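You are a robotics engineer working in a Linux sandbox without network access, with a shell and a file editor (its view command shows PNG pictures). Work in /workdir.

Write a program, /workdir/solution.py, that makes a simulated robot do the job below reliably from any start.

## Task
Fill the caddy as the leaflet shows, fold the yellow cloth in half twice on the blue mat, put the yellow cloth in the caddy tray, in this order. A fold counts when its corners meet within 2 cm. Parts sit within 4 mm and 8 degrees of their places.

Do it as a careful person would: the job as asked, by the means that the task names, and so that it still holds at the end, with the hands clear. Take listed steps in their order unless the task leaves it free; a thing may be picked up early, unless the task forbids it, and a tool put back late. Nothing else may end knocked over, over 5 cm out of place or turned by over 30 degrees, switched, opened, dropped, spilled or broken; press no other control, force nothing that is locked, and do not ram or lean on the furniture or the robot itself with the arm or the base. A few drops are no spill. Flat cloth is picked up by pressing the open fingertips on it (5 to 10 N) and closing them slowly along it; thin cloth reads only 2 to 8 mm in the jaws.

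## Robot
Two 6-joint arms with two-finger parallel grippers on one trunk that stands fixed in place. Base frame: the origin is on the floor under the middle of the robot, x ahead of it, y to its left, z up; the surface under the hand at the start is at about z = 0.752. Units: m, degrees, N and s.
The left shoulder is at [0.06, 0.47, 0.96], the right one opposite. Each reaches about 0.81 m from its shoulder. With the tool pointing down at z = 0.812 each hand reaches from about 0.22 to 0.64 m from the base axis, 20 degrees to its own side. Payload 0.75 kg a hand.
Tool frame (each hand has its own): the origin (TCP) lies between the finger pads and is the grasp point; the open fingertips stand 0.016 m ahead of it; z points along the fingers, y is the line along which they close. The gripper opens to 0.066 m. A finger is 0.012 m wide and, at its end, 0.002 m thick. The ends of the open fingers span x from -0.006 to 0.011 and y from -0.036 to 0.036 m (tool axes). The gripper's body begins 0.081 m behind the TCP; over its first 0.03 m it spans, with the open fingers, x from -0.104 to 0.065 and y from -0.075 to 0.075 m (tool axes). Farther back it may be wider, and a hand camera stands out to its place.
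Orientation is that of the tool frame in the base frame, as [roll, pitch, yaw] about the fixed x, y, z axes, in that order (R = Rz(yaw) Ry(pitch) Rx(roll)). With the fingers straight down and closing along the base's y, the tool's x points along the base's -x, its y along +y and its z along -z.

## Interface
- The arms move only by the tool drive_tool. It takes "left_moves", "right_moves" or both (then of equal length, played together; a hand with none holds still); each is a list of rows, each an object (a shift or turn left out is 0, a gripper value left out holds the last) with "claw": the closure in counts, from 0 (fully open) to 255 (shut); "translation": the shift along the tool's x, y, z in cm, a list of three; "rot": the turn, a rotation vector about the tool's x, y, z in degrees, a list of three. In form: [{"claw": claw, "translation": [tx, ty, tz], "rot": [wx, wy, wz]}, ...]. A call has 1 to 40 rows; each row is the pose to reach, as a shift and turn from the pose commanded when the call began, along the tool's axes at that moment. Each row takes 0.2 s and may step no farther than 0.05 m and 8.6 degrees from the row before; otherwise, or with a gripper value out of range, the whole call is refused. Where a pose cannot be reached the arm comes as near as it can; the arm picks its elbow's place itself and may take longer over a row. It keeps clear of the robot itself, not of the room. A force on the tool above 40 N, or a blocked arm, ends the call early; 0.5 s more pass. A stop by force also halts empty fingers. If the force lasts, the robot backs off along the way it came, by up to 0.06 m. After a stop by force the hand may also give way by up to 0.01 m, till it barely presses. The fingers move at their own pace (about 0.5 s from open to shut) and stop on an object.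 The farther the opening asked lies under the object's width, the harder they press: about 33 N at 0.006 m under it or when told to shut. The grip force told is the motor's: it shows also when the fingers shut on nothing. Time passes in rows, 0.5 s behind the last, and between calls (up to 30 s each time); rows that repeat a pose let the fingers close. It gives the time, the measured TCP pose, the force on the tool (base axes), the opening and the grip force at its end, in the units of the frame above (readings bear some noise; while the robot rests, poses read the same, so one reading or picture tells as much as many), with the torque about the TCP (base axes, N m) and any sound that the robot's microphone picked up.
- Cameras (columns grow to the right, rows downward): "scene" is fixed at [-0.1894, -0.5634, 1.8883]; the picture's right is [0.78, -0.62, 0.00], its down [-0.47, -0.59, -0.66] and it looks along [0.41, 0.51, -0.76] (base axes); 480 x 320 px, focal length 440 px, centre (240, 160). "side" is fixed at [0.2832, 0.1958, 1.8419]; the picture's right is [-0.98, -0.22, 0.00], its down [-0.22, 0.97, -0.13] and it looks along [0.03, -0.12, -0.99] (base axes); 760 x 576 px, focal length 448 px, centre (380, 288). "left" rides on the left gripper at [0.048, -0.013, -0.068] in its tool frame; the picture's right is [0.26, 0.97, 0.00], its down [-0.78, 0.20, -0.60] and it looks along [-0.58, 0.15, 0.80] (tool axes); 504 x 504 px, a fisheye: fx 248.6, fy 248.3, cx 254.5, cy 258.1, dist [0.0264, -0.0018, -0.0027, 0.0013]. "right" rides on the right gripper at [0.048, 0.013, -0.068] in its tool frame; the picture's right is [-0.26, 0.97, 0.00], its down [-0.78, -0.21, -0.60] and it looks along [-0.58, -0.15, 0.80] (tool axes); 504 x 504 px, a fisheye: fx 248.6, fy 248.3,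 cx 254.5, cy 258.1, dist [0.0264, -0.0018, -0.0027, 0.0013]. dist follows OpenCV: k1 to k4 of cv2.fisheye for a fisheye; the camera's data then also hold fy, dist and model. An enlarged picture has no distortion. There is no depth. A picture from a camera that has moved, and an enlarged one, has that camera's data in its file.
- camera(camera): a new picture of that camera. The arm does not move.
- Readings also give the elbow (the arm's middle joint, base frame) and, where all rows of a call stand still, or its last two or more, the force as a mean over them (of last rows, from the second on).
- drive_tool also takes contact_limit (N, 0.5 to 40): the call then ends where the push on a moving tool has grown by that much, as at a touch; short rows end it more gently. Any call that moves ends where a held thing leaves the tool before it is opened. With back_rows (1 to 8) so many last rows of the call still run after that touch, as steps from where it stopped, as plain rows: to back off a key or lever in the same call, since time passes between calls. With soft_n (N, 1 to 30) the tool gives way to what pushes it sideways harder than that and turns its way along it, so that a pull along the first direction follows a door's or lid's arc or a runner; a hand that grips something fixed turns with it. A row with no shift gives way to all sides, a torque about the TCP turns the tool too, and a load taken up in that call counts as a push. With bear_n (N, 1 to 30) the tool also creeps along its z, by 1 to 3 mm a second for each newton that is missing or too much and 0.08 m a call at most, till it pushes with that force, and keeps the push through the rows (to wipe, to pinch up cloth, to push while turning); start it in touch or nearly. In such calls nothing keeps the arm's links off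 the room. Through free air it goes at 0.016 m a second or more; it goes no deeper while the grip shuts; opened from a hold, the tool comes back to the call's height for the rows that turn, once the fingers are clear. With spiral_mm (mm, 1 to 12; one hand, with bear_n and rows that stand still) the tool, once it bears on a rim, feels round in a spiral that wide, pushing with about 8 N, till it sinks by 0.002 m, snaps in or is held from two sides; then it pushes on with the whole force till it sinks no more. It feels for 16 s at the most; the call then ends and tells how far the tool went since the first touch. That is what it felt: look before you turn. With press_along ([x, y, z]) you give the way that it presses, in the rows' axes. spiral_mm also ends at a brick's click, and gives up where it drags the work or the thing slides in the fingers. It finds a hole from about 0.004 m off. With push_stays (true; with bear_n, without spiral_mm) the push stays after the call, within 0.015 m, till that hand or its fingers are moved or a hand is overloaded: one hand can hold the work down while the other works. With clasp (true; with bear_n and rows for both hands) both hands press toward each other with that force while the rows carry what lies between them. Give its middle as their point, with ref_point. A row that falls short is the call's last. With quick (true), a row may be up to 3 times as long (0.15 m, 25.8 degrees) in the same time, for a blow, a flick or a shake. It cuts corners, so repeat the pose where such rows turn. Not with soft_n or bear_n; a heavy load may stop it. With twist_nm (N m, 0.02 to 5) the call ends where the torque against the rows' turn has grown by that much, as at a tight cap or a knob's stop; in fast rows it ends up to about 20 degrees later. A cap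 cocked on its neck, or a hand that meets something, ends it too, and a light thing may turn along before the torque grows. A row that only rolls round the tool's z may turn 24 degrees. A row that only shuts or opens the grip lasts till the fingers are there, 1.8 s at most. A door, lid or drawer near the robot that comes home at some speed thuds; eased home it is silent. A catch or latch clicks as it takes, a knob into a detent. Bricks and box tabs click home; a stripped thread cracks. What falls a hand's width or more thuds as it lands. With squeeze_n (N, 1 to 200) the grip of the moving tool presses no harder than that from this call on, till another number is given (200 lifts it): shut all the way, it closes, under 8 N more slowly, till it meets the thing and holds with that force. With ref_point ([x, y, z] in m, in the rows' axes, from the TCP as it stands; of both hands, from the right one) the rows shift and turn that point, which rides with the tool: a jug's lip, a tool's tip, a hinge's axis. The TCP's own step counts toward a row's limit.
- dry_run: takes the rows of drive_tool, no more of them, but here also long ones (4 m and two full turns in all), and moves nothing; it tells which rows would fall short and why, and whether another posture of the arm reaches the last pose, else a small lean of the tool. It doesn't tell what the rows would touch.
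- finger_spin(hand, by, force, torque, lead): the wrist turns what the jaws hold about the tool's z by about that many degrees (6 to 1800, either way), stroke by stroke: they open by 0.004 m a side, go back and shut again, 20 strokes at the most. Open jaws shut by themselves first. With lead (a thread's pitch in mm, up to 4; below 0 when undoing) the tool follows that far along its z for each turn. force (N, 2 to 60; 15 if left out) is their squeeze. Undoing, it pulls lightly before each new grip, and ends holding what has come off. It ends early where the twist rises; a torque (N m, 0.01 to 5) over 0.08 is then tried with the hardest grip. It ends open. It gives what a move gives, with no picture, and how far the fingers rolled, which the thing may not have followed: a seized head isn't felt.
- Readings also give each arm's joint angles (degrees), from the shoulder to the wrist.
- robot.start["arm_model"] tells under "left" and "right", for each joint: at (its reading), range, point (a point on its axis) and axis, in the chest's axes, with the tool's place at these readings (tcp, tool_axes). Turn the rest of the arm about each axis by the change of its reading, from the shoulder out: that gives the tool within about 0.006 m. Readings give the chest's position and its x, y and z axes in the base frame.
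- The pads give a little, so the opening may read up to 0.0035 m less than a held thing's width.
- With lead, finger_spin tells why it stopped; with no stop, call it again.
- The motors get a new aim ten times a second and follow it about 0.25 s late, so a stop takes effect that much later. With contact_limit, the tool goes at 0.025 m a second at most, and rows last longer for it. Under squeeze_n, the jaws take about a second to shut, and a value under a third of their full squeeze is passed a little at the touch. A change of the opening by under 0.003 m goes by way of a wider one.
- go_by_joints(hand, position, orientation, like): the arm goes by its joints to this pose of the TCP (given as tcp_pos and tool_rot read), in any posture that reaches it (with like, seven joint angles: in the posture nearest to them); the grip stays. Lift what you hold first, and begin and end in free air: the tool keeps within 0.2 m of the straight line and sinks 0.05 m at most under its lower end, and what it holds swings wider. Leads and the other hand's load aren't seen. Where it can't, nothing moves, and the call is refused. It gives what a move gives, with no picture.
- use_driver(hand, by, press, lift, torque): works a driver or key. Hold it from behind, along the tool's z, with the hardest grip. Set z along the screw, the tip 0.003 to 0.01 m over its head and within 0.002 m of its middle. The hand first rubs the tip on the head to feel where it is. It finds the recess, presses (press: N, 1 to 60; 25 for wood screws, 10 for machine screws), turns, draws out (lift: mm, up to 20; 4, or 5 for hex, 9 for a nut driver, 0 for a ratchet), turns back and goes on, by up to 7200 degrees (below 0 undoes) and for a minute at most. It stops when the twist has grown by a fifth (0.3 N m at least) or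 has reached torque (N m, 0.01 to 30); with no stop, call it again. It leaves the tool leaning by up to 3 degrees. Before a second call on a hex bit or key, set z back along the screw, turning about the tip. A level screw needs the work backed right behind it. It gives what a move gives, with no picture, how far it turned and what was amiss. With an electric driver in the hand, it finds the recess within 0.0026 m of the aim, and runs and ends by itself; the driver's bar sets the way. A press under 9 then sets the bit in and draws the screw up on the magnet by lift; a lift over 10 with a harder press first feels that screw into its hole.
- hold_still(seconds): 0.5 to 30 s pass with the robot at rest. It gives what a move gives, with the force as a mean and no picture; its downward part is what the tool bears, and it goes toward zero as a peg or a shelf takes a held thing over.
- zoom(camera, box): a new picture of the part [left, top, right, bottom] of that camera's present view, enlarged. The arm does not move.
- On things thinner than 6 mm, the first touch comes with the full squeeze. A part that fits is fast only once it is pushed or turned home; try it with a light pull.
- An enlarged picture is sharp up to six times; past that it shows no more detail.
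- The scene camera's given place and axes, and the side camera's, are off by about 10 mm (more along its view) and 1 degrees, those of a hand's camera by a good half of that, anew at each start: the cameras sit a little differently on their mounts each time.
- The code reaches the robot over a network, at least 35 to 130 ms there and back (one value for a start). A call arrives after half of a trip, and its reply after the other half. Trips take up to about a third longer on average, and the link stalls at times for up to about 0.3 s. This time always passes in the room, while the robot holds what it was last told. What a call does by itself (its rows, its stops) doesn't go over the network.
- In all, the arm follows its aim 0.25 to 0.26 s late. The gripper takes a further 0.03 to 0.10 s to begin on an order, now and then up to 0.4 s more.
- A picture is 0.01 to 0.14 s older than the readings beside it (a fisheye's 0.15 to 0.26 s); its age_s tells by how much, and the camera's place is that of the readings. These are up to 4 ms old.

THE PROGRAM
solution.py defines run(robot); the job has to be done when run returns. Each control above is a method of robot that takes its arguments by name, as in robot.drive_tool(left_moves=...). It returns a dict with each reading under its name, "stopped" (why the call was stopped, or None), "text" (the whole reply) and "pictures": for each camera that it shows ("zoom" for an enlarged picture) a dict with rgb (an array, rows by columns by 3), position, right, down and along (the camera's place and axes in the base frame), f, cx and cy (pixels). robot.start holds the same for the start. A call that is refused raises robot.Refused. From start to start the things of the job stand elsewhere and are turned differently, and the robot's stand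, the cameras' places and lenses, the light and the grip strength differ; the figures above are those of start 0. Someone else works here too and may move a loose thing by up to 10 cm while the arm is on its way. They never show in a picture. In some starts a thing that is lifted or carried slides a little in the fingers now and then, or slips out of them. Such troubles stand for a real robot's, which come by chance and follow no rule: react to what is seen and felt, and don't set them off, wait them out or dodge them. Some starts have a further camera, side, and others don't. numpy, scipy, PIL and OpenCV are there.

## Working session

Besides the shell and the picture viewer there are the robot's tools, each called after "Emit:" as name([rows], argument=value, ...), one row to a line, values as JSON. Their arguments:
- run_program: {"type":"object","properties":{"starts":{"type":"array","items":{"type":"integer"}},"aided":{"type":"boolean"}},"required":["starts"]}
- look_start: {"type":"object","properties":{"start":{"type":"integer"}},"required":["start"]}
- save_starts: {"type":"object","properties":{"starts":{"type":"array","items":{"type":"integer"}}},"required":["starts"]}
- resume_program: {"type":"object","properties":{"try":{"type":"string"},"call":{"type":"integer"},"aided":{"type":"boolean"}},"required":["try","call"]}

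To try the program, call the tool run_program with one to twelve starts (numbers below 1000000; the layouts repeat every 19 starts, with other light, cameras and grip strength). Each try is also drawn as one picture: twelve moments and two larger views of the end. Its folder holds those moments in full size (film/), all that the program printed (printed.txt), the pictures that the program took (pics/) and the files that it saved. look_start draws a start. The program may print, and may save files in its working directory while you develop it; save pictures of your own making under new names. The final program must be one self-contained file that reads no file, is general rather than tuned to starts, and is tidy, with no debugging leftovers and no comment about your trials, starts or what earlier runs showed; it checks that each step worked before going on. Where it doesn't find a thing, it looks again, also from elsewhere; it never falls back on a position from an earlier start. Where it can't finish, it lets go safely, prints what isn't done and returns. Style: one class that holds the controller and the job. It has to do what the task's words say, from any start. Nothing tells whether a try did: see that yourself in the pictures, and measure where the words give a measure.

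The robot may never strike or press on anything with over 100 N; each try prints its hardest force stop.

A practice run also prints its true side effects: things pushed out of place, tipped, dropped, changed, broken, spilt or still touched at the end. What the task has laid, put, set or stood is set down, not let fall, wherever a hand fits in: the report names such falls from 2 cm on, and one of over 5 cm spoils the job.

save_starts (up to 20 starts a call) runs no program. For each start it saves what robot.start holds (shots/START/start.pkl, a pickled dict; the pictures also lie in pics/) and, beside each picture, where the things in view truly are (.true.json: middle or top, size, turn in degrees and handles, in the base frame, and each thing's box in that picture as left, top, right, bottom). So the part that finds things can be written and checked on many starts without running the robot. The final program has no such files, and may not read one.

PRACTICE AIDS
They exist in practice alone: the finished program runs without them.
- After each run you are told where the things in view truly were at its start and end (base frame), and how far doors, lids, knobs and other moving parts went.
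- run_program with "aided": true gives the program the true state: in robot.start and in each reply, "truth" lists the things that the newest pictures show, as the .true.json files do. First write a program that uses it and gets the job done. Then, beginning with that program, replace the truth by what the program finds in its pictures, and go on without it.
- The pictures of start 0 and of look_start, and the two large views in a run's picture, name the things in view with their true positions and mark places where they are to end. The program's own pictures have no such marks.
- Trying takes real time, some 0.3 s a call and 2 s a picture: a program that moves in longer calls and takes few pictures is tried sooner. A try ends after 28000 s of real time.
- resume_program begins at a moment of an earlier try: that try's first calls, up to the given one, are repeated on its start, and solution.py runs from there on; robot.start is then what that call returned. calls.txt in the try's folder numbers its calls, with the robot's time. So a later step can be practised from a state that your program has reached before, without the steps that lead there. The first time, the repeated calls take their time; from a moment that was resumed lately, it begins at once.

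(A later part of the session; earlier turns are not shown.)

```bash
cd /workdir && wc -l src/*.py && cat src/g_items.py
```

```text
   38 src/a_head.py
  224 src/b_geo.py
  306 src/c_shapes.py
  315 src/d_arm.py
   57 src/e_setup.py
  155 src/f_cloth.py
  365 src/g_items.py
  146 src/h_spread.py
  201 src/i_fold.py
   20 src/z_run.py
 1827 total

    # Finding the caddy and the items

    def close_up(self, hand, point, half):
        """An enlarged picture of what lies within some distance of a point."""
        picture = dict(self.arm[hand].view, camera=hand)
        self.place_eye(picture, *self.pose(hand))
        size = min(picture["f"] * np.arctan2(half, np.linalg.norm(point - picture["eye"])), 190)
        middle = np.clip(project(picture, point), size, picture["rgb"].shape[0] - size)
        return self.snap(hand, np.r_[middle - size, middle + size])

    def make_room(self, hand):
        """Take the other hand back to its own side."""
        other = HANDS[hand == "left"]
        if np.linalg.norm(self.pose(other)[0] - self.park_pose(other)[0]) > 0.03:
            self.park(other)

    def socket(self, item):
        origin, axes = self.caddy
        return at(origin[:2] + axes[:2, :2] @ item.socket, SOCKET_FLOOR), axes

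    def locate_caddy(self):
        self.make_room("right")
        for x, y, yaw in ((-0.03, -0.27, 40), (-0.05, -0.33, 0), (-0.03, -0.22, 70), (-0.08, -0.4, 20), (-0.06, -0.15, 40)):
            picture = self.look_at("right", np.array([x, y]), 0.38, yaw)
            score, pose = find_caddy(picture)
            if self.caddy is not None:
                guesses = [turned(self.caddy, yaw) for yaw in range(-9, 10, 3)]
                score, pose = max((score, pose), fit_caddy(picture, guesses, 0.024), key=lambda one: one[0])
            if score > 0.5 - 0.03 * len(self.placed):
                self.caddy = pose
                return picture
        raise RuntimeError("the caddy was not found")

    def in_socket(self, picture, item):
        """Whether a picture shows an item standing at the bottom of its socket."""
        socket = self.socket(item)
        shifts = np.concatenate([level_shifts(0.003, 0.0015) + height * UP for height in np.arange(-0.002, 0.032, 0.002)])
        score, pose = match(picture, item, socket, shifts, BAR_TOP, 0.002, 0.3)
        return score > 0.55 and match(picture, item, socket, level_shifts(0.003, 0.001), BAR_TOP, 0.002, 0.3)[0] > 0.85 * score

    def note_items(self, picture, least=0.55):
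        """Note where a picture shows the loose items; gives the names of those that it shows."""
        found = {item.name: find_item(picture, item, self.caddy) for item in ITEMS if item not in self.placed}
        found = {name: pose for name, (score, pose) in found.items() if score > least}
        self.seen.update(found)
        return set(found)

    def survey(self, wanted, near=None):
        """Look over the table, first near a place and then from more sides, until the wanted items have been seen."""
        views = [("left", -0.08, 0.27, -60), ("left", -0.05, 0.12, 0), ("left", -0.02, 0.33, 10), ("left", -0.12, 0.36, -100),
                 ("right", -0.05, -0.1, 40), ("right", -0.03, -0.3, 0), ("right", -0.1, -0.4, 70), ("right", 0.08, -0.3, 90)]
        if near is not None:
            views.sort(key=lambda view: np.linalg.norm(view[1:3] - near[:2]))
        missing = {item.name for item in wanted}
        for least in (0.55, 0.38):
            for hand, x, y, yaw in views:
                self.make_room(hand)
                picture = self.look_at(hand, np.array([x, y]), 0.38, yaw)
                missing -= self.note_items(picture, least)
                if hand == "left" and y > 0.2:
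                    self.heap = np.pad(cloth_outline(picture, 0.765)[::4], ((0, 0), (0, 1)), constant_values=0.79)
                if not missing:
                    return
        raise RuntimeError(f"the {min(missing)} was not found")

    def obstacles(self, item, caddy=True):
        """Points on all that stands on the table, but for one item."""
        things = [(other, self.socket(other) if other in self.placed else self.seen.get(other.name))
                  for other in ITEMS if other is not item] + [(CADDY, self.caddy)] * caddy
        return np.concatenate([np.ones((1, 3))] + [pose[0] + shape.edges[::5, :3] @ pose[1].T
                                                   for shape, pose in things if pose is not None])

    # Planning how to hold an item

    def reaches(self, hand, pose, reach=0.59):
        if np.linalg.norm(pose[0] - WRIST_BEHIND * pose[1][:, 2] - self.shoulder(hand)) > reach:
            return False
        try:
            q = self.posture(hand, *pose)
        except RuntimeError:
            return False
        return q[4] > 0.2 and abs(q[5]) < 2.6

    def best_hold(self, hand, item, pose, grasp, gap, lift=0.05):
        """The tool's pose that holds an item at a place with the most room round the hand, and that room."""
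        points, options = self.obstacles(item), [(-1, None, -1)]
        for turn in np.arange(0, 360 if is_upright(pose) else 1, 90 if item.square else 15):
            hold = compose(turned(pose, turn), inverse(grasp))
            twist = abs(wrap(heading(hold[1][:, 1]) - 90 - self.outward(hand, pose[0])))
            if twist < 135 and self.reaches(hand, hold) and self.reaches(hand, raised(hold, lift), 0.595):
                room = hand_distance(points, hold, gap)
                options.append((min(room, 0.014) - 2.5e-5 * twist, hold, room))
        return max(options, key=lambda option: option[0])[1:]

    def grasp_of(self, item, tilt):
        """An item's pose in the tool's axes. A steep tilt is for one that lies, so the fingertips stay off the table."""
        axes, lean = frame(0, tilt), np.radians(90 - abs(tilt))
        back = TIP_AHEAD - (item.width / 2 - 0.002 - 0.006 * np.sin(lean)) / np.cos(lean) if abs(tilt) > 45 else 0
        return inverse((min(item.grip, 0.05 if abs(tilt) == 90 else 1) * UP - back * axes[:, 2], axes))

    def plan_grasp(self, hand, item, goal):
        """How a hand can take an item so as to leave it at a goal: the tool's pose, its opening and the grasp."""
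        pose = self.seen[item.name]
        tilts = range(0, 25, 3) if is_upright(pose) else (55, -50) if is_upright(goal) else (-90, 90)
        for least, spare in ((0.005, 0.022), (0.003, 0.014), (0.0005, 0.009)):
            for tilt in tilts:
                grasp, gap = self.grasp_of(item, tilt), 2 * item.radius + spare
                first, last = ((p[0], p[1] * [-1, -1, 1]) if tilt > 45 and not is_upright(p) else p for p in (pose, goal))
                hold, room = self.best_hold(hand, item, first, grasp, gap, 0.07)
                if room > least and self.best_hold(hand, item, last, grasp, item.width + 0.008)[1] > least:
                    return hold, gap, grasp
        return None

    def free_spot(self, item, hands=HANDS):
        """A free place on the mat within easy reach of some hands."""
        spots = disc(0.22, 0.01)
        spots = spots[np.abs(spots).max(1) < MAT_HALF - 0.035]
        room = np.linalg.norm(spots[:, None] - np.r_[self.obstacles(item), self.heap][:, :2], axis=-1).min(1)
        far = np.max([np.linalg.norm(spots - self.shoulder(hand)[:2], axis=1) for hand in hands], 0)
        wide = 0.07 if is_upright(self.seen.get(item.name, self.caddy)) else 0.11
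        return spots[np.argmin(far + 5 * np.maximum(wide - room, 0))]

    def next_step(self, item):
        """The hand that is to move an item next, and where to."""
        pose, yaw = self.seen[item.name], heading(self.caddy[1][:, 0])
        relay = standing(self.free_spot(item), yaw, MAT_TOP)
        nearest = sorted(HANDS, key=lambda hand: np.linalg.norm(pose[0] - self.shoulder(hand)))
        steps = [("right", self.socket(item))] * bool(is_upright(pose)) + [(hand, relay) for hand in nearest]
        if not is_upright(pose):
            steps += [(hand, lying(item, relay[0], self.outward(hand, relay[0]) + turn, MAT_TOP, 0.05))
                      for hand in nearest for turn in (95, -95)]
        for hand, goal in steps:
            if self.plan_grasp(hand, item, goal):
                return hand, goal
        return None, None

    # Moving items

    def aim_at(self, hand, item, goal):
        """Go over an item and look at it closely, following it if it has been moved; tells if it is there."""
        for _ in range(3):
            pose, plan = self.seen[item.name], self.plan_grasp(hand, item, goal)
            if plan is None:
                return False
            middle = pose[0] + 0.55 * item.height * pose[1][:, 2]
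            if is_upright(pose):
                self.travel(hand, raised(plan[0], item.height - item.grip + TIP_AHEAD + 0.012), gap=plan[1], rest=2)
                picture = self.look(hand)
            else:
                picture = self.look_at(hand, middle[:2], 0.22)
            self.note_items(picture)
            if np.linalg.norm(self.seen[item.name][0] - pose[0]) < 0.006:
                score, pose = fit_resting(self.close_up(hand, middle, 0.06), item, [self.seen[item.name]])
                self.seen[item.name] = pose
                if score < 0.36:
                    del self.seen[item.name]
                return score >= 0.36
        return False

    def pick(self, hand, item, goal):
        """Take an item; tells if it is held."""
        self.make_room(hand)
        upright = is_upright(self.seen[item.name])
        plan = self.aim_at(hand, item, goal) and is_upright(self.seen[item.name]) == upright and self.plan_grasp(hand, item, goal)
        if not plan:
            return False
        hold, gap, grasp = plan
        pose = self.seen.pop(item.name)
        above = raised(hold, item.height - item.grip + TIP_AHEAD + 0.008 if is_upright(pose) else 0.04)
        self.travel(hand, above, gap=gap, rest=1)
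        self.settle({hand: above}, 0.002)
        self.follow({hand: [hold]}, pace=0.015, rest=1)
        self.settle({hand: hold}, tries=2)
        self.jaws([hand], 0, rows=5)
        self.jaws([hand], 0, rows=2)
        if abs(self.gap(hand) - item.width) > 0.006:
            self.let_go(hand, item)
            return False
        self.grasp = compose(inverse(self.pose(hand)), pose)[0] * [1, 0, 1], grasp[1]
        return True

    def let_go(self, hand, item):
        """Open the fingers and lift them clear of an item."""
        self.jaws([hand], max(2 * item.radius + 0.008, self.gap(hand) + 0.004), rows=4)
        position, axes = self.pose(hand)
        self.grasp, height = None, item.height - item.grip + TIP_AHEAD + 0.012
        for back in (0, 0.02, 0.04):
            end = position + height * UP - at(back * along(self.outward(hand, position)), 0), axes
            if self.reaches(hand, end, 0.597):
                break
        self.follow({hand: [(position + height * 0.7 * UP, axes), end]}, pace=0.015, rest=1)

    def check_grasp(self, hand, item):
        """Measure how an item sits in the fingers; gives the picture, or None if the item is gone."""
        if self.gap(hand) < 0.005:
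            return None
        foot, axes = compose(self.pose(hand), self.grasp)
        picture = self.close_up(hand, foot + 0.5 * item.grip * axes[:, 2], 0.06)
        if self.grasp[1][0, 2] < 0.6:
            self.last_fit = picture, fit_held(picture, item, self.grasp)
            self.grasp = self.last_fit[1][1]
        picture["known"] = [(item, compose(picture["tool"], self.grasp))] + [(other, self.socket(other)) for other in self.placed]
        return picture

    def carried_room(self, item, pose, points):
        """The room round the hand and the item in it, which may slide some way down."""
        foot, axes = compose(pose, self.grasp)
        spine = foot + np.linspace(0, item.height, 5)[:, None] * axes[:, 2]
        high = points[points[:, 2] > spine[:, 2].min() - 0.03]
        beside = np.linalg.norm(high[:, None, :2] - spine[:, :2], axis=-1).min(initial=1) - item.radius * (1.4 if item.square else 1)
        return min(beside, hand_distance(points, pose, item.width))

    def bring(self, hand, item, end):
        """Carry the held item to a pose of the tool, low over the table and round what stands there."""
        start, points = self.pose(hand), np.r_[self.obstacles(item, caddy=False), self.heap]
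        low = start[0][2] + 0.018 + 0.02 * (ground(start[0], self.caddy) == SOCKET_FLOOR)
        bends = (start[0] + end[0])[:2] / 2 + disc(0.27, 0.03)
        bends = bends[(bends[:, 0] > min(start[0][0], -0.17)) & (bends[:, 0] < 0.15) & (bends[:, 1] < max(start[0][1], 0.4))]
        lengths = sum(np.linalg.norm(bends - pose[0][:2], axis=1) ** 1.05 for pose in (start, end))
        for z in (max(low, end[0][2]), start[0][2] + 0.15):
            first, last = (at(start[0], z), start[1]), (at(end[0], z), end[1])
            least = min(0.015, *(self.carried_room(item, pose, points) - 0.0015 for pose in (first, last)))
            for bend in bends[np.argsort(lengths)[:120]]:
                way = [first, (at(bend, z), start[1]), last]
                if all(self.reaches(hand, pose, 0.597) for pose in way) and all(
                        self.carried_room(item, pose, points) > least
                        for pose in self.spaced({hand: way}, 0.012)[hand] if pose[0][2] > z - 0.002):
                    with suppress(RuntimeError):
                        return self.follow({hand: way + [end]}, pace=0.025, rest=2)
        return self.follow({hand: [raised(start, 0.02), end]}, pace=0.02, rest=2)

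    def hold_for(self, hand, item, goal):
        """The tool's pose that stands the held item upright at a goal, with the hand's present heading."""
        yaw = heading(compose(self.pose(hand), self.grasp)[1][:, 0])
        yaw -= wrap(yaw - heading(goal[1][:, 0]), 90) * item.square
        return compose(standing(goal[0], yaw, goal[0][2]), inverse(self.grasp))

    def put_down(self, hand, item, goal):
        """Set the held item down on the mat."""
        if not is_upright(goal) and compose(self.pose(hand), self.grasp)[1][2, 0] < 0:
            goal = goal[0], goal[1] * [-1, -1, 1]
        hold = self.best_hold(hand, item, goal, self.grasp, item.width + 0.008, 0.02)[0]
        if hold is None:
            raise RuntimeError(f"the {item.name} cannot be set down")
        if not is_upright(compose(self.pose(hand), self.grasp)):
            self.follow({hand: [raised(self.pose(hand), 0.06)]}, pace=0.02)
        self.bring(hand, item, raised(hold, 0.018 + 0.02 * (abs(self.grasp[1][0, 2]) > 0.6)))
        if is_upright(goal) and self.check_grasp(hand, item):
            hold = self.hold_for(hand, item, goal)
        if self.gap(hand) < 0.005:
            return
        self.follow({hand: [raised(hold, 0.005)]}, pace=0.008, rest=1)
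        self.settle({hand: raised(hold, 0.005)}, 0.002, 2)
        self.drive({hand: self.joint_path(hand, [raised(hold, height) for height in (0.003, 0.001, 0, 0, 0)])},
                   pushes=[0, 0, 0.5, 1, 1])
        self.seen[item.name] = goal
        self.let_go(hand, item)

    def enter_socket(self, item):
        """Carry the item in the right hand over the tray to its socket and lower it in; tells if it went to the bottom."""
        hand, depth = "right", BAR_TOP - SOCKET_FLOOR
        hold = self.best_hold(hand, item, self.socket(item), self.grasp, item.width + 0.008)[0]
        if hold is None:
            return False
        self.bring(hand, item, (hold[0] + (depth + 0.011) * UP - 0.07 * self.caddy[1][:, 0], hold[1]))
        for nudge in [None, 0, 0] + [0.0018 * along(yaw) for yaw in (0, 120, 240, 60, 180, 300)]:
            if np.ndim(nudge) == 0:
                picture = self.check_grasp(hand, item)
                if picture is None or caddy_moved(picture, self.caddy):
                    return False
                score, pose = fit_caddy(picture, [self.caddy], 0.006, 0.08)
                self.caddy_score = score
                if score > 0.3:
                    self.caddy = pose
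                elif score < 0.2 and contour(picture, CADDY, pose)[3].sum() > 0.1:
                    return False
            hold = self.hold_for(hand, item, self.socket(item))
            if not self.reaches(hand, raised(hold, depth + 0.008), 0.598) or hand_distance(self.obstacles(item), hold, item.width) < 0:
                return False
            if nudge is None:
                self.follow({hand: [(at(self.pose(hand)[0], hold[0][2] + depth + 0.009), hold[1]), raised(hold, depth + 0.008)]}, pace=0.02, rest=2)
                continue
            aim = hold[0] + at(nudge * np.ones(2), 0), hold[1]
            self.follow({hand: [raised(aim, depth + 0.004)]}, pace=0.008, rest=1)
            self.settle({hand: raised(aim, depth + 0.003)}, 0.0008)
            self.follow({hand: [raised(aim, depth - 0.01)]}, pace=0.003, rest=2)
            if self.pose(hand)[0][2] - hold[0][2] < depth - 0.006:
                self.follow({hand: [hold]}, pace=0.006, rest=1)
                self.drive({hand: self.joint_path(hand, [hold] * 3)}, pushes=[1, 2, 2])
                self.seat_miss = self.pose(hand)[0] - hold[0]
                if np.linalg.norm(self.pose(hand)[0] - hold[0]) < 0.008:
                    return True
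                self.follow({hand: [raised(self.pose(hand), depth + 0.012)]}, pace=0.008, rest=1)
                return False
            self.follow({hand: [raised(aim, depth + 0.004)]}, pace=0.008, rest=2)
        return False

    def insert(self, item):
        """Set the item in the right hand into its socket, or else back on the mat, and look at the outcome."""
        hand = "right"
        if self.enter_socket(item):
            self.let_go(hand, item)
            picture = self.close_up(hand, self.socket(item)[0] + 0.6 * item.height * UP, 0.06)
            if self.in_socket(picture, item) and not caddy_moved(picture, self.caddy):
                return True
        elif self.gap(hand) > 0.005:
            self.put_down(hand, item, standing(self.free_spot(item), heading(self.caddy[1][:, 0]), MAT_TOP))
        return self.in_socket(self.locate_caddy(), item)

    def give_up_item(self, hand, item):
        """Set down what a hand still holds, on the mat or else right where it is, and take the hand back."""
        if self.grasp is not None and self.gap(hand) > 0.005:
            try:
                self.put_down(hand, item, standing(self.free_spot(item, [hand]), 0, MAT_TOP))
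            except (RuntimeError, self.robot.Refused):
                foot = compose(self.pose(hand), self.grasp)[0]
                with suppress(RuntimeError):
                    self.follow({hand: [raised(self.pose(hand), ground(foot, self.caddy) - foot[2])]}, pace=0.008, rest=2)
                    self.let_go(hand, item)
        self.park(hand)

    def place(self, item):
        """Bring an item into its socket; the left hand passes it on by way of the mat."""
        hand = "left"
        for _ in range(14):
            self.grasp = None
            if item.name not in self.seen:
                self.survey([item], self.pose(hand)[0])
            hand, goal = self.next_step(item)
            if hand is None:
                del self.seen[item.name]
                hand = "left"
                continue
            try:
                if not self.pick(hand, item, goal):
                    continue
                if goal[0][2] != SOCKET_FLOOR:
                    self.put_down(hand, item, goal)
                elif self.insert(item):
                    return self.placed.append(item)
            except (RuntimeError, self.robot.Refused) as trouble:
                print(trouble)
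                self.give_up_item(hand, item)
        raise RuntimeError(f"the {item.name} could not be put into its socket")

    def items_in_place(self):
        """The items that a new look shows in their sockets."""
        self.locate_caddy()
        picture = self.look_at("right", self.socket(ITEMS[2])[0][:2] - [0.03, 0], 0.3, 0)
        return [item for item in ITEMS if self.in_socket(picture, item)
                or self.in_socket(self.close_up("right", self.socket(item)[0] + 0.6 * item.height * UP, 0.06), item)]

    def fill_caddy(self):
        """Bring the items into their sockets in the leaflet's order, until a last look shows all of them there."""
        self.locate_caddy()
        self.survey(ITEMS)
        for _ in range(3):
            for item in ITEMS:
                if item not in self.placed:
                    self.place(item)
            self.placed = self.items_in_place()
            if len(self.placed) == len(ITEMS):
                return
        raise RuntimeError("not all items stay in their sockets")
```

```bash
cd /workdir && cat src/a_head.py src/b_geo.py src/c_shapes.py
```

```text
"""Fill the cleaning caddy, fold the yellow cloth twice on the mat and put it in the tray.

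All positions are in the mat's frame: the origin lies under the middle of the mat, x points away
from the robot, y to its left and z is the height above the floor. The hand cameras see the mat's
edges, and from them each arm learns how its true pose differs from its readings.
"""
from contextlib import suppress
from types import SimpleNamespace

import cv2
import numpy as np
from scipy import ndimage
from scipy.optimize import least_squares
from scipy.spatial.transform import Rotation

HANDS = ("left", "right")
SIDE = {"left": 1, "right": -1}
JOINTS = [0, 1, 3, 4, 5, 6]
UP = np.array([0.0, 0.0, 1.0])

TABLE_TOP, MAT_TOP, MAT_HALF, MAT_ROUND = 0.750, 0.752, 0.184, 0.0155
CLOTH_SIDE, SEEN_SIDE, CORNER_SPAN, LEAST_SPAN, FOLD_Y = 0.29, 0.284, 0.272, 0.227, 0.015
LAYER, GRIP_GAP = 0.002, 0.0005
FULL_GAP, TIP_AHEAD, TIP_CORNER = 0.066, 0.016, 0.0058
WRIST_BEHIND, WRIST_REACH, ARM_LENGTH, ELBOW_OFFSET = 0.2, 0.575, 0.606, 0.197

# The middle of a hand camera's free view, in the tool's axes.
SIGHT = np.array([-0.2, 0.0, 1.0])

# Stiffness of each joint in N m per radian, and half the band in which it sticks.
STIFFNESS = np.array([43, 265, 227, 10.4, 37, 10.4])
FRICTION = np.radians([0.22, 0.62, 0.38, 0.10, 0.08, 0.22])

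# Prior of an arm's pose error: joint zeros, base shift and tilt, tool shift and tilt, outward shift.
ERROR_MEAN = np.r_[np.zeros(8), -0.002, np.zeros(4), -0.002, 0, 0, -0.0023]
ERROR_SPREAD = np.r_[np.radians([3, 0.3, 0.7, 2.2, 1.3, 2.2]), 0.025, 0.025, 0.003, np.radians([0.3, 0.3]),
                     0.002, 0.002, 0.0012, np.radians([0.4, 0.4]), 0.0008]


def rot(vector):
    return cv2.Rodrigues(np.asarray(vector, float))[0]


def turn_of(matrix):
    return Rotation.from_matrix(matrix).as_rotvec()


def unit(vector):
    return vector / (np.linalg.norm(vector, axis=-1, keepdims=True) + 1e-12)


def heading(vector):
    return np.degrees(np.arctan2(vector[1], vector[0]))


def along(degrees):
    return np.array([np.cos(np.radians(degrees)), np.sin(np.radians(degrees))])


def wrap(degrees, period=360):
    return (degrees + period / 2) % period - period / 2


def at(xy, z):
    return np.array([xy[0], xy[1], z])


def frame(yaw=0.0, tilt=0.0, toward=None):
    """Tool axes: fingers down, the camera looking along yaw, then leaned towards a heading."""
    lean = np.radians(tilt) * at(along((yaw if toward is None else toward) - 90), 0)
    return rot(lean) @ rot(UP * np.radians(yaw)) @ np.diag([-1.0, 1.0, -1.0])


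def claw(gap):
    return int(round(255 * np.clip(1 - gap / FULL_GAP, 0, 1)))


def box_distance(xy, half, radius):
    """Signed distance from the outline of a rectangle with rounded corners."""
    q = np.abs(xy) - (np.asarray(half) - radius)
    return np.linalg.norm(np.maximum(q, 0), axis=-1) + np.minimum(q.max(-1), 0) - radius


def lens(picture, angle):
    k = picture["dist"]
    return 1 + k[0] * angle ** 2 + k[1] * angle ** 4 + k[2] * angle ** 6 + k[3] * angle ** 8


def project(picture, points):
    """Pixel indices (column, row) of points."""
    x, y, z = np.moveaxis((np.asarray(points) - picture["eye"]) @ picture["axes"], -1, 0)
    if picture.get("model") == "fisheye":
        radius = np.hypot(x, y) + 1e-12
        angle = np.arctan2(radius, z)
        bounded = np.minimum(angle, 1.4)
        scale = angle * lens(picture, bounded) / radius
    else:
        scale = 1 / np.maximum(z, 1e-3)
    return np.stack([picture["f"] * x * scale + picture["cx"],
                     picture.get("fy", picture["f"]) * y * scale + picture["cy"]], -1) - 0.5


def rays(picture, pixels):
    """Unit directions through pixel indices."""
    pixels = np.asarray(pixels, float) + 0.5
    x = (pixels[..., 0] - picture["cx"]) / picture["f"]
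    y = (pixels[..., 1] - picture["cy"]) / picture.get("fy", picture["f"])
    radius = np.hypot(x, y) + 1e-12
    angle = np.arctan(radius)
    if picture.get("model") == "fisheye":
        for _ in range(5):
            angle = radius / lens(picture, angle)
    sine = np.sin(angle) / radius
    return np.stack([x * sine, y * sine, np.cos(angle)], -1) @ picture["axes"].T


def on_plane(picture, pixels, z):
    """Where the rays through pixels meet a level plane."""
    way = rays(picture, pixels)
    return picture["eye"][:2] + way[..., :2] * (z - picture["eye"][2]) / np.minimum(way[..., 2:], -0.02)


def sample(image, pixels):
    """Bilinear samples of an image, zero outside of it."""
    flat = np.asarray(pixels, np.float32).reshape(-1, 2)
    padded = np.resize(flat, (-(-len(flat) // 1024), 1024, 2))
    values = cv2.remap(image, padded, None, cv2.INTER_LINEAR)
    return values.reshape(-1, *image.shape[2:])[:len(flat)].reshape(*pixels.shape[:-1], *image.shape[2:])


def blobs(mask, least):
    """The connected parts of a mask that have some size, the largest first."""
    _, labels, stats, _ = cv2.connectedComponentsWithStats(mask.astype(np.uint8))
    return [labels == k for k in 1 + np.argsort(-stats[1:, 4]) if stats[k, 4] >= least]


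def opened(mask, size=3):
    return cv2.morphologyEx(mask.astype(np.uint8), cv2.MORPH_OPEN, np.ones((size, size), np.uint8)) > 0


def outline(mask):
    """Boundary pixels of a mask and the outward normals there."""
    found = cv2.findContours(mask.astype(np.uint8), cv2.RETR_LIST, cv2.CHAIN_APPROX_NONE)[0]
    if not found:
        return np.zeros((0, 2)), np.zeros((0, 2))
    pixels = np.concatenate([c[:, 0] for c in found])
    rows, columns = np.gradient(cv2.GaussianBlur(mask.astype(np.float32), (0, 0), 2))
    return pixels.astype(float), -unit(np.stack([columns, rows], -1)[pixels[:, 1], pixels[:, 0]])


def mat_mask(image):
    """The blue mat: the largest blue patch and all others of the same tint."""
    total = image.sum(2) + 10
    parts = blobs(opened(((image[..., 2] - image[..., 0]) / total > 0.15) & (total > 80)), 150)
    tints = [unit(np.median(image[part], 0)) for part in parts]
    return sum((p for p, t in zip(parts, tints) if np.abs(t - tints[0]).max() < 0.045),
               np.zeros(total.shape)) > 0


def mat_edge(image):
    """Sub-pixel points where the mat borders on the bare table."""
    mask = mat_mask(image)
    if not mask.any():
        return np.zeros((0, 2))
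    pixels, normals = outline(mask)
    steps = np.arange(-4, 5.01, 0.5)
    colours = sample(image, pixels[:, None] + steps[:, None] * normals[:, None])
    inner, outer = colours[:, 0], colours[:, -1]
    good = ((outer[:, 0] - outer[:, 2] > 0.02 * outer.sum(1)) & (outer[:, 0] > 1.5 * inner[:, 0])
            & (outer[:, 2] > 0.5 * outer[:, 0])
            & (np.abs(unit(inner) - unit(np.median(image[mask], 0))).max(1) < 0.06))
    blue = (colours[..., 2] - colours[..., 0])[good]
    share = np.clip((blue - blue[:, -1:]) / (blue[:, :1] - blue[:, -1:] + 1e-6), 0, 1)
    return pixels[good] + (steps[0] + (share[:, 1:] + share[:, :-1]).sum(1) / 4)[:, None] * normals[good]


def cloth_mask(image):
    red, green, blue = np.moveaxis(image, -1, 0)
    return opened((blue < 0.58 * green) & (green > 0.68 * red) & (green < 1.1 * red) & (green > 22))


def cloth_outline(picture, z=MAT_TOP + 0.002):
    """Where the cloth's outline in a hand's picture lies, taken to be at one height; the fingers' outline is left out."""
    pixels, normals = outline(sum(blobs(cloth_mask(picture["image"]), 200), np.zeros(picture["rgb"].shape[:2])))
    rim, beyond = on_plane(picture, pixels, z), on_plane(picture, pixels + 6 * normals, z)
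    free = clear_of_fingers(picture, np.c_[beyond, np.full(len(beyond), z)])
    return rim[free & (rim[:, 0] < 0.27) & (np.abs(rim) < 0.6).all(1)]


def on_cloth(picture, xy, z=MAT_TOP + 0.002):
    """Whether a picture shows cloth at each of some points."""
    points = np.concatenate([xy, np.full((*xy.shape[:-1], 1), z)], -1)
    return sample(cloth_mask(picture["image"]).astype(np.float32), project(picture, points)) > 0.5


def disc(radius, step=0.001):
    grid = np.stack(np.meshgrid(*[np.arange(-radius, radius + step / 2, step)] * 2), -1).reshape(-1, 2)
    return grid[np.linalg.norm(grid, axis=1) <= radius]


def tip_near(picture, xy, away, radius=0.07):
    """The cloth's farthest tip in some direction round a place: where it is, the way into the cloth, and its angle."""
    rim = cloth_outline(picture)
    rim = rim[np.linalg.norm(rim - xy, axis=1) < radius]
    if not len(rim):
        raise RuntimeError("the cloth is not where it was")
    tip, around = rim[np.argmax(rim @ away)], disc(0.035)
    covered = on_cloth(picture, tip + around)
    return SimpleNamespace(xy=tip, inward=unit(around[covered].sum(0)), angle=360 * covered.mean())


def flaw(tips):
    """How far two tips are from being flat corners at the ends of one side; under 1 they look perfect."""
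    return max(abs(np.linalg.norm(tips[0].xy - tips[1].xy) - SEEN_SIDE) / 0.016, *(abs(tip.angle - 107) / 28 for tip in tips))


def four_corners(rim):
    """The corners of an outline that is roughly a rectangle: near left, near right, far right and far left."""
    turn = wrap(cv2.minAreaRect(rim.astype(np.float32))[2], 90)
    return np.array([rim[np.argmax(rim @ along(turn + way))] for way in (135, -135, -45, 45)])


def misshape(rim, corners):
    """How far an outline strays from the straight sides between its corners."""
    return np.percentile([abs(cv2.pointPolygonTest(corners.astype(np.float32), (float(x), float(y)), True))
                          for x, y in rim[::3]], 97)


def layer_edges(picture, corner, out, back, z):
    """Along one side of the folded cloth: distances from a corner, and how far out the outline and the top layer's edge lie there."""
    way, across = np.arange(-0.01, 0.07, 0.0005), np.arange(-0.045, 0.025, 0.0004)
    xy = corner + way[:, None, None] * back + across[:, None] * out
    image = sample(picture["image"], project(picture, np.dstack([xy, np.full(xy.shape[:2], z)])))
    cloth, light = cloth_mask(image), ndimage.gaussian_filter(np.log(image[..., :2].sum(2) + 5), (2.5, 0.5))
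    fall = np.roll(light, 2, 1) - np.roll(light, -2, 1)
    shadow = (fall > 0.11) & (fall >= np.roll(fall, -1, 1)) & np.roll(cloth, 7, 1) & np.roll(cloth, 1, 1) & (across > across[8])
    rim = np.where(cloth.any(1), len(across) - 1 - np.argmax(cloth[:, ::-1], 1), 0)
    return way, across[[rim, np.minimum(np.where(shadow.any(1), np.argmax(shadow, 1), rim), rim)]]


def layer_corners(picture, corner, outs, z):
    """Where the folded cloth's outline and its top layer have their corners, and how askew the top layer's edges run."""
    sides = [layer_edges(picture, corner, outs[k], -outs[1 - k], z) for k in range(2)]

    def edge(layer, k, distance):
        way, edges = sides[k]
        return np.median(edges[layer, np.abs(way - np.clip(distance - offsets[layer, 1 - k], 0, 0.06)) < 0.011])

    offsets = np.full((2, 2), -0.015)
    for _, layer, k in np.ndindex(3, 2, 2):
        offsets[layer, k] = edge(layer, k, 0.013)
    return *(corner + offsets @ outs), max(abs(edge(1, k, 0.04) - offsets[1, k]) for k in range(2))


def creased(picture, corners, z):
    """Whether a turned-back corner or a pleat casts a shadow on the middle of the folded cloth."""
    steps = np.linspace(0.19, 0.81, 180)[:, None]
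    near, far = (corners[a] + steps * (corners[b] - corners[a]) for a, b in ((0, 1), (3, 2)))
    xy = near + steps[:, None] * (far - near)
    image = sample(picture["image"], project(picture, np.dstack([xy, np.full(xy.shape[:2], z)])))
    return (ndimage.gaussian_gradient_magnitude(np.log(image[..., :2].sum(2) + 5), 1.5) > 0.06).sum() > 150

# Colours once the mat has been given its known one: ranges of hue, saturation and brightness.
MAT_COLOUR = np.array([55, 80, 105], np.float32)
BLUE, WHITE, RED, DARK, GREEN, ORANGE, PURPLE, VAGUE = range(1, 9)
COLOURS = {DARK: (-180, 180, 0, 0.36, 0, 72), WHITE: (-180, 180, 0, 0.155, 112, 999),
           BLUE: (-163, -135, 0.56, 1, 50, 999), RED: (-18, 12, 0.42, 1, 40, 999), GREEN: (115, 170, 0.33, 1, 35, 999),
           ORANGE: (12, 33, 0.56, 1, 70, 999), PURPLE: (-115, -55, 0.2, 1, 40, 999)}


def colour_labels(image):
    hue, saturation, brightness = np.moveaxis(cv2.cvtColor(image, cv2.COLOR_RGB2HSV), -1, 0)
    labels = np.zeros(hue.shape, np.uint8)
    for colour, limits in COLOURS.items():
        labels[np.all([(value >= limits[2 * k]) & (value <= limits[2 * k + 1])
                       for k, value in enumerate((wrap(hue), saturation, brightness))], 0)] = colour
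    return labels


def label_at(picture, points):
    pixels = np.rint(project(picture, points)).astype(int)
    rows, columns = picture["labels"].shape
    return picture["labels"][np.clip(pixels[..., 1], 0, rows - 1), np.clip(pixels[..., 0], 0, columns - 1)]


def solid(sides, profile, shift=(0, 0), stretch=(1, 1)):
    """Points on the edges of a turned or square body; its profile is rows of height, radius (mm) and colour.

    Each row of the result is a point, its piece of edge, the normals of its own and of the next face,
    and the colours of these two.
    """
    angles = (np.arange(sides + 1) + 0.5) * 2 * np.pi / sides
    ring = np.c_[np.cos(angles), np.sin(angles)] / np.cos(np.pi / sides) * stretch
    grid = np.array([np.c_[ring * r + shift, np.full(sides + 1, z)] for z, r, _ in profile]) / 1000
    normals = unit(np.cross(grid[1:, 1:] - grid[:-1, :-1], grid[1:, :-1] - grid[:-1, 1:]))
    rows = []
    for k, j in np.ndindex(normals.shape[:2]):
        corners = [grid[k, j], grid[k, j + 1], grid[k + 1, j + 1], grid[k + 1, j], grid[k, j]]
        others = [(max(k - 1, 0), j), (k, (j + 1) % sides), (min(k + 1, len(normals) - 1), j), (k, j - 1)]
        for a, b, other in zip(corners, corners[1:], others):
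            count = int(np.ceil(np.linalg.norm(b - a) / 0.003))
            rows += [np.r_[a + (n + 0.5) / count * (b - a), (b - a) / count, normals[k, j], normals[other],
                           profile[k][2], profile[other[0]][2]] for n in range(count)]
    return np.array(rows)


def make_item(name, sides, grip, socket, key, profile):
    """An item with the height of its grip, the place of its socket along the bar (mm) and its telling colours."""
    profile = [(0, 0, profile[0][2])] + profile + [(profile[-1][0], 0, profile[-1][2])]
    heights, radii, colours = np.array(profile).T / [[1000], [1000], [1]]
    return SimpleNamespace(
        name=name, square=sides == 4, edges=solid(sides, profile), heights=heights, radii=radii,
        faded=0.009, height=heights[-1], radius=radii.max(), width=2 * radii[1], grip=grip / 1000, socket=np.array([0.1, socket / 1000]),
        keys={c: np.mean(heights[np.nonzero(colours == c)[0][[0, -1]] + [0, colours[-1] != c]]) for c in key})


# The kit in the leaflet's order. The sockets lie in that order along the bar, from its left end.
ITEMS = [
    make_item("mist bottle", 32, 58, 76, (WHITE, BLUE),
              [(0, 16, VAGUE), (14.5, 16, BLUE), (65, 16, VAGUE), (74, 16, VAGUE), (84, 10.5, WHITE), (110.2, 10.5, WHITE), (112, 8.8, WHITE)]),
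    make_item("dusting brush", 32, 56, 33, (RED, DARK),
              [(0, 12, RED), (49.5, 12, VAGUE), (61, 11, DARK), (83, 15.5, DARK), (89, 12, DARK), (93, 6.7, DARK)]),
    make_item("swab box", 4, 62, -8, (GREEN,), [(0, 13, GREEN), (80, 13, GREEN)]),
    make_item("lens pen", 32, 66, -45, (ORANGE,), [(0, 10, DARK), (58, 10, ORANGE), (90, 9.8, ORANGE), (92, 8, ORANGE)]),
    make_item("dropper bottle", 32, 54, -80, (PURPLE, WHITE),
              [(0, 11.5, PURPLE), (56, 11.5, PURPLE), (62.5, 7.9, WHITE), (72.7, 7.9, WHITE), (86, 4, WHITE)]),
]

BAR_TOP, BAR_FRONT, SOCKET_FLOOR = 0.784, 0.072, 0.754
TRAY_MIDDLE, CADDY_HALF = np.array([-0.028, 0]), np.array([0.128, 0.1])
CADDY = SimpleNamespace(heights=[0], radii=[0], faded=0, edges=np.concatenate(
    [solid(4, [(2, 1, WHITE), (34, 1, WHITE), (34, 0, WHITE)], (100, 0), (28, 100)),
     solid(4, [(2, 100, WHITE), (17, 100, WHITE), (17, 95, WHITE)], (-28, 0))]
    + [solid(4 if item.square else 32, [(34, half + 1, WHITE), (34, half, WHITE), (33, half, WHITE)], 1000 * item.socket)
       for item in ITEMS for half in [1000 * item.radii[1] + 1.5]]))


def finger_distance(points, gap):
    """Rough distance from the fingers of points given in the tool's axes."""
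    x, y, back = points[..., 0], np.abs(points[..., 1]) - gap / 2, TIP_AHEAD - points[..., 2]
    return np.max([-back, -0.004 - 0.17 * back - x, x - TIP_CORNER - 0.35 * back, -y, y - 0.003 - 0.32 * back], 0)


def hand_distance(points, pose, gap):
    """Least distance of some points from the fingers and the gripper's body."""
    local = (points - pose[0]) @ pose[1]
    body = np.max([local[:, 2] + 0.081, -0.104 - local[:, 0], local[:, 0] - 0.09, np.abs(local[:, 1]) - 0.075], 0)
    return np.minimum(finger_distance(local, gap), body).min(initial=1)


def hands_apart(first, second):
    """The room between two hands at given poses, each taken as a cluster of balls."""
    balls = np.array([[0, 0, -40], [0, -45, -110], [0, 45, -110], [-75, 0, -120], [-35, 0, -120], [40, 0, -90],
                      [0, 0, -150], [0, 0, -200]]) / 1000
    one, other = (position + balls @ axes.T for position, axes in (first, second))
    return np.linalg.norm(one[:, None] - other, axis=-1).min() - 0.066


def clear_of_fingers(picture, points):
    """Which points the fingers do not hide from their hand's camera."""
    position, axes = picture["tool"]
    reach = np.minimum(np.arange(0.02, 0.13, 0.003), np.linalg.norm(points - picture["eye"], axis=1)[:, None] - 0.004)
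    passed = (picture["eye"] + reach[..., None] * unit(points - picture["eye"])[:, None] - position) @ axes
    return finger_distance(passed, picture["gap"]).min(1) > 0.0005


def in_view(picture, points):
    """Which points a hand camera's picture covers and the fingers leave free."""
    pixels, size = project(picture, points), np.array(picture["rgb"].shape[1::-1])
    return (((pixels > 4) & (pixels < size - 5)).all(1) & (unit(points - picture["eye"]) @ picture["axes"][:, 2] > 0.5)
            & clear_of_fingers(picture, points))


def covers(picture, shape, pose, points):
    """Which points a turned shape hides."""
    passed = points[:, None] + np.arange(0.002, 0.16, 0.002)[:, None] * unit(picture["eye"] - points)[:, None]
    x, y, z = np.moveaxis((passed - pose[0]) @ pose[1], -1, 0)
    return (np.hypot(x, y) < np.interp(z, shape.heights, shape.radii, 0, 0) - 4e-4).any(1)


def contour(picture, shape, pose, floor=0.0):
    """The visible outlines of a shape's colours: points, outward directions, colours and shares of the whole."""
    origin, axes = pose
    edges = shape.edges
    view = unit((picture["eye"] - origin) @ axes - edges[:, :3])
    keep = ((edges[:, 6:9] * view).sum(1) > 0) & (((edges[:, 9:12] * view).sum(1) <= 0) | (edges[:, 12] != edges[:, 13]))
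    edges, view = edges[keep], view[keep]
    points, outward = origin + edges[:, :3] @ axes.T, np.cross(edges[:, 3:6], view) @ axes.T
    colours = np.where(edges[:, 2] < shape.faded, VAGUE, edges[:, 12])
    keep = ~covers(picture, shape, pose, points) & (points[:, 2] > floor)
    shares = np.linalg.norm(outward, axis=1) * (colours != VAGUE) * keep
    keep &= in_view(picture, points)
    for other, place in picture.get("known", ()):
        keep &= other is shape or ~covers(picture, other, place, points)
    return points[keep], unit(outward[keep]), colours[keep], shares[keep] / (shares.sum() + 1e-9)


def match(picture, shape, pose, shifts=np.zeros((1, 3)), floor=0.0, width=0.0025, least=0.45):
    """The shift at which a shape's colours end best at its outlines, as a score up to 1 and a pose."""
    points, outward, colours, shares = contour(picture, shape, pose, floor)
    inside, outside = (label_at(picture, points + step * outward + shifts[:, None]) == colours for step in (-width, width))
    scores = (inside & ~outside) @ shares / max(shares.sum(), least)
    return scores.max(), (pose[0] + shifts[scores >= 0.97 * scores.max()].mean(0), pose[1])


def edge_offsets(picture, points, outward, reach):
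    """How far outside of some outline points the strongest edge lies, its strength, and a pixel's size there."""
    pixel = np.median(np.linalg.norm(points - picture["eye"], axis=1)) / picture["f"]
    steps = np.linspace(-1, 1, 25) * max(reach, 2 * pixel)
    near, far = (sample(picture["image"], project(picture, points[:, None] + (steps + s)[:, None] * outward[:, None]))
                 for s in (-pixel, pixel))
    slope = np.linalg.norm(np.sqrt(far) - np.sqrt(near), axis=-1)
    peak = (slope / (slope.max(1, keepdims=True) + 1e-6)) ** 8
    return peak @ steps / (peak.sum(1) + 1e-6), np.minimum(slope.max(1), 1), pixel


def refine(picture, shape, pose, shifts, turns, pivot, floor=0.0):
    """Fit a shape to a picture's edges. Shifts and turns about the pivot are its freedoms, as long as their spreads."""
    shifts, turns = np.reshape(shifts, (-1, 3)), np.reshape(turns, (-1, 3))
    origin, axes = pose
    x = np.zeros(len(shifts) + len(turns))
    for reach in (0.003, 0.002, 0.0015, 0.001, 0.001):
        points, outward, colours, _ = contour(picture, shape, pose, floor)
        if len(points) < 10:
            break
        off, strength, pixel = edge_offsets(picture, points, outward, reach)
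        right = label_at(picture, points + (off - max(0.001, 2 * pixel))[:, None] * outward) == colours
        weight = (np.where(right | (colours == VAGUE), 1, 0.3) * strength
                  / (1 + (3 * off / max(reach, 2 * pixel)) ** 2) / (0.0006 + 0.5 * pixel) ** 2)
        jacobian = np.c_[outward @ shifts.T, np.cross(points - pivot, outward) @ turns.T]
        x += np.linalg.solve(jacobian.T * weight @ jacobian + np.eye(len(x)), jacobian.T * weight @ off - x)
        turn = rot(x[len(shifts):] @ turns)
        pose = pivot + turn @ (origin - pivot) + x[:len(shifts)] @ shifts, turn @ axes
    return pose


def sharpness(picture, shape, pose):
    """How well edges in the picture run along a shape's outlines, from 0 to 1."""
    points, outward, _, _ = contour(picture, shape, pose)
    if len(points) < 10:
        return 0.0
    off, strength, _ = edge_offsets(picture, points, outward, 0.0012)
    return np.sum(np.minimum(2 * strength, 1) * np.exp(-(off / 0.0004) ** 2)) / max(len(points), 60)


def fit_held(picture, item, grasp):
    """An item's pose in the fingers, which is taken to be the known one unless another fits clearly better."""
    pivot, tool = picture["tool"]
    foot, axes = compose(picture["tool"], grasp)
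    across = np.outer(np.arange(-0.009, 0.0091, 0.0015), tool[:, 0])
    guesses = [((foot, axes), 0.015, 0.06)]
    for tilt in range(-24, 25, 6):
        turn = rot(tool[:, 1] * np.radians(tilt))
        for slide in np.arange(-0.008 if tilt == 0 else 0, 0.04, 0.004 if tilt == 0 else 0.012):
            shifts = (across[:, None] + np.outer(np.arange(-1, 2) * (0.0013 if tilt == 0 else 0.004), UP)).reshape(-1, 3)
            guess = pivot + turn @ (foot - pivot) - slide * UP, turn @ axes
            score, guess = match(picture, item, guess, shifts, width=0.002)
            if score > 0.25:
                guesses.append((guess, 0.05, -0.06 * (tilt != 0)))
    fits = []
    for guess, play, bonus in guesses:
        pose = refine(picture, item, guess, tool.T * [[0.002], [0.0005], [0.003]],
                      tool.T * [[0.005], [play], [0.01 * item.square]], pivot)
        fits.append((sharpness(picture, item, pose) + 0.3 * match(picture, item, pose, width=0.0015)[0] + bonus, pose))
    score, pose = max(fits, key=lambda one: one[0])
    return score, compose(inverse(picture["tool"]), pose)


def ground(xy, caddy=None):
    """The height of what a thing rests on at a place."""
    if caddy is not None:
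        local = (xy[:2] - caddy[0][:2]) @ caddy[1][:2, :2]
        if (np.abs(local) < CADDY_HALF).all():
            return BAR_TOP if local[0] > BAR_FRONT else SOCKET_FLOOR
    return MAT_TOP if np.abs(xy[:2]).max() < MAT_HALF else TABLE_TOP


def standing(xy, yaw, z):
    return at(xy, z), rot(UP * np.radians(yaw))


def lying(item, xy, yaw, z, height):
    """An item on its side, its x axis upward and its top towards a heading, with some height of it over a place."""
    axes = rot(UP * np.radians(yaw + 180)) @ rot([0, -np.pi / 2, 0])
    return at(xy, z + item.width / 2) - height * axes[:, 2], axes


def is_upright(pose):
    return pose[1][2, 2] > 0.9


def level_shifts(radius, step):
    return np.pad(disc(radius, step), ((0, 0), (0, 1)))


def fit_resting(picture, item, guesses, radius=0.012):
    """The best of some poses of an item on the table, fitted to a picture, with its score."""
    shifts = level_shifts(radius, radius / 6)
    score, pose = max((match(picture, item, guess, shifts) for guess in guesses), key=lambda found: found[0])
    if score > 0.25:
        pose = refine(picture, item, pose, 0.005 * np.eye(3)[:2], UP * 0.2 * (item.square or not is_upright(pose)),
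                      pose[0] + pose[1][:, 2] * item.height / 2)
        score = match(picture, item, pose)[0]
    return score, pose


def find_item(picture, item, caddy):
    """Search a picture for an item, standing or lying; gives its score and pose."""
    upright, fallen = [], []
    for colour, height in item.keys.items():
        for blob in blobs(opened(picture["labels"] == colour, 2), 12)[:8]:
            pixel = np.mean(np.nonzero(blob), 1)[::-1]
            xy = on_plane(picture, pixel, TABLE_TOP + height)
            area = blob.sum() * (np.linalg.norm(at(xy, TABLE_TOP + height) - picture["eye"]) / picture["f"]) ** 2
            if not 4e-5 < area < 0.006 or np.abs(xy).max() > 0.62:
                continue
            for z in (TABLE_TOP, BAR_TOP):
                xy = on_plane(picture, pixel, z + height)
                if z == TABLE_TOP or ground(xy, caddy) == z:
                    upright.append([standing(xy, yaw, max(z, min(ground(xy, caddy), SOCKET_FLOOR)))
                                    for yaw in range(0, 90, 15 if item.square else 90)])
            xy = on_plane(picture, pixel, TABLE_TOP + item.radius)
            fallen.append([lying(item, xy, yaw, min(ground(xy, caddy), SOCKET_FLOOR), height) for yaw in range(0, 360, 12)])
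    found = [fit_resting(picture, item, guesses, 0.018) for guesses in upright]
    if not any(score > 0.8 for score, _ in found):
        found += [fit_resting(picture, item, guesses) for guesses in fallen]
    return max(found, key=lambda one: one[0], default=(0.0, None))


def fit_caddy(picture, guesses, radius, least=0.45):
    shifts = level_shifts(radius, radius / 6)
    pose = max((match(picture, CADDY, guess, shifts, width=0.003) for guess in guesses), key=lambda found: found[0])[1]
    pose = refine(picture, CADDY, pose, 0.005 * np.eye(3)[:2], UP * 0.03, pose[0] + 0.1 * pose[1][:, 0])
    return match(picture, CADDY, pose, least=least)[0], pose


def caddy_moved(picture, caddy):
    """Whether a close picture shows the caddy clearly better at another place than where it was."""
    there, elsewhere = (max(match(picture, CADDY, turned(caddy, yaw), shifts, width=0.003, least=0.08)[0] for yaw in yaws)
                        for shifts, yaws in ((level_shifts(0.006, 0.002), [0]), (level_shifts(0.1, 0.005), range(-12, 13, 4))))
    return elsewhere > there + 0.22


def find_caddy(picture):
    """Search a picture for the caddy; gives its score and pose."""
    guesses = []
    white = cv2.morphologyEx((picture["labels"] == WHITE).astype(np.uint8), cv2.MORPH_CLOSE, np.ones((5, 5)))
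    for blob in blobs(opened(white, 5), 2000):
        middle, size, angle = cv2.minAreaRect(on_plane(picture, outline(blob)[0], TABLE_TOP + 0.02).astype(np.float32))
        if 0.15 < min(size) and max(size) < 0.34:
            guesses += [standing(middle, angle + turn + nudge, TABLE_TOP) for turn in range(0, 360, 90) for nudge in (-3, 0, 3)]
    return fit_caddy(picture, guesses, 0.021) if guesses else (0.0, None)


def turned(pose, degrees):
    return pose[0], rot(UP * np.radians(degrees)) @ pose[1]


def compose(first, second):
    return first[0] + first[1] @ second[0], first[1] @ second[1]


def inverse(pose):
    return -pose[0] @ pose[1], pose[1].T


def raised(pose, height):
    return pose[0] + height * UP, pose[1]
```

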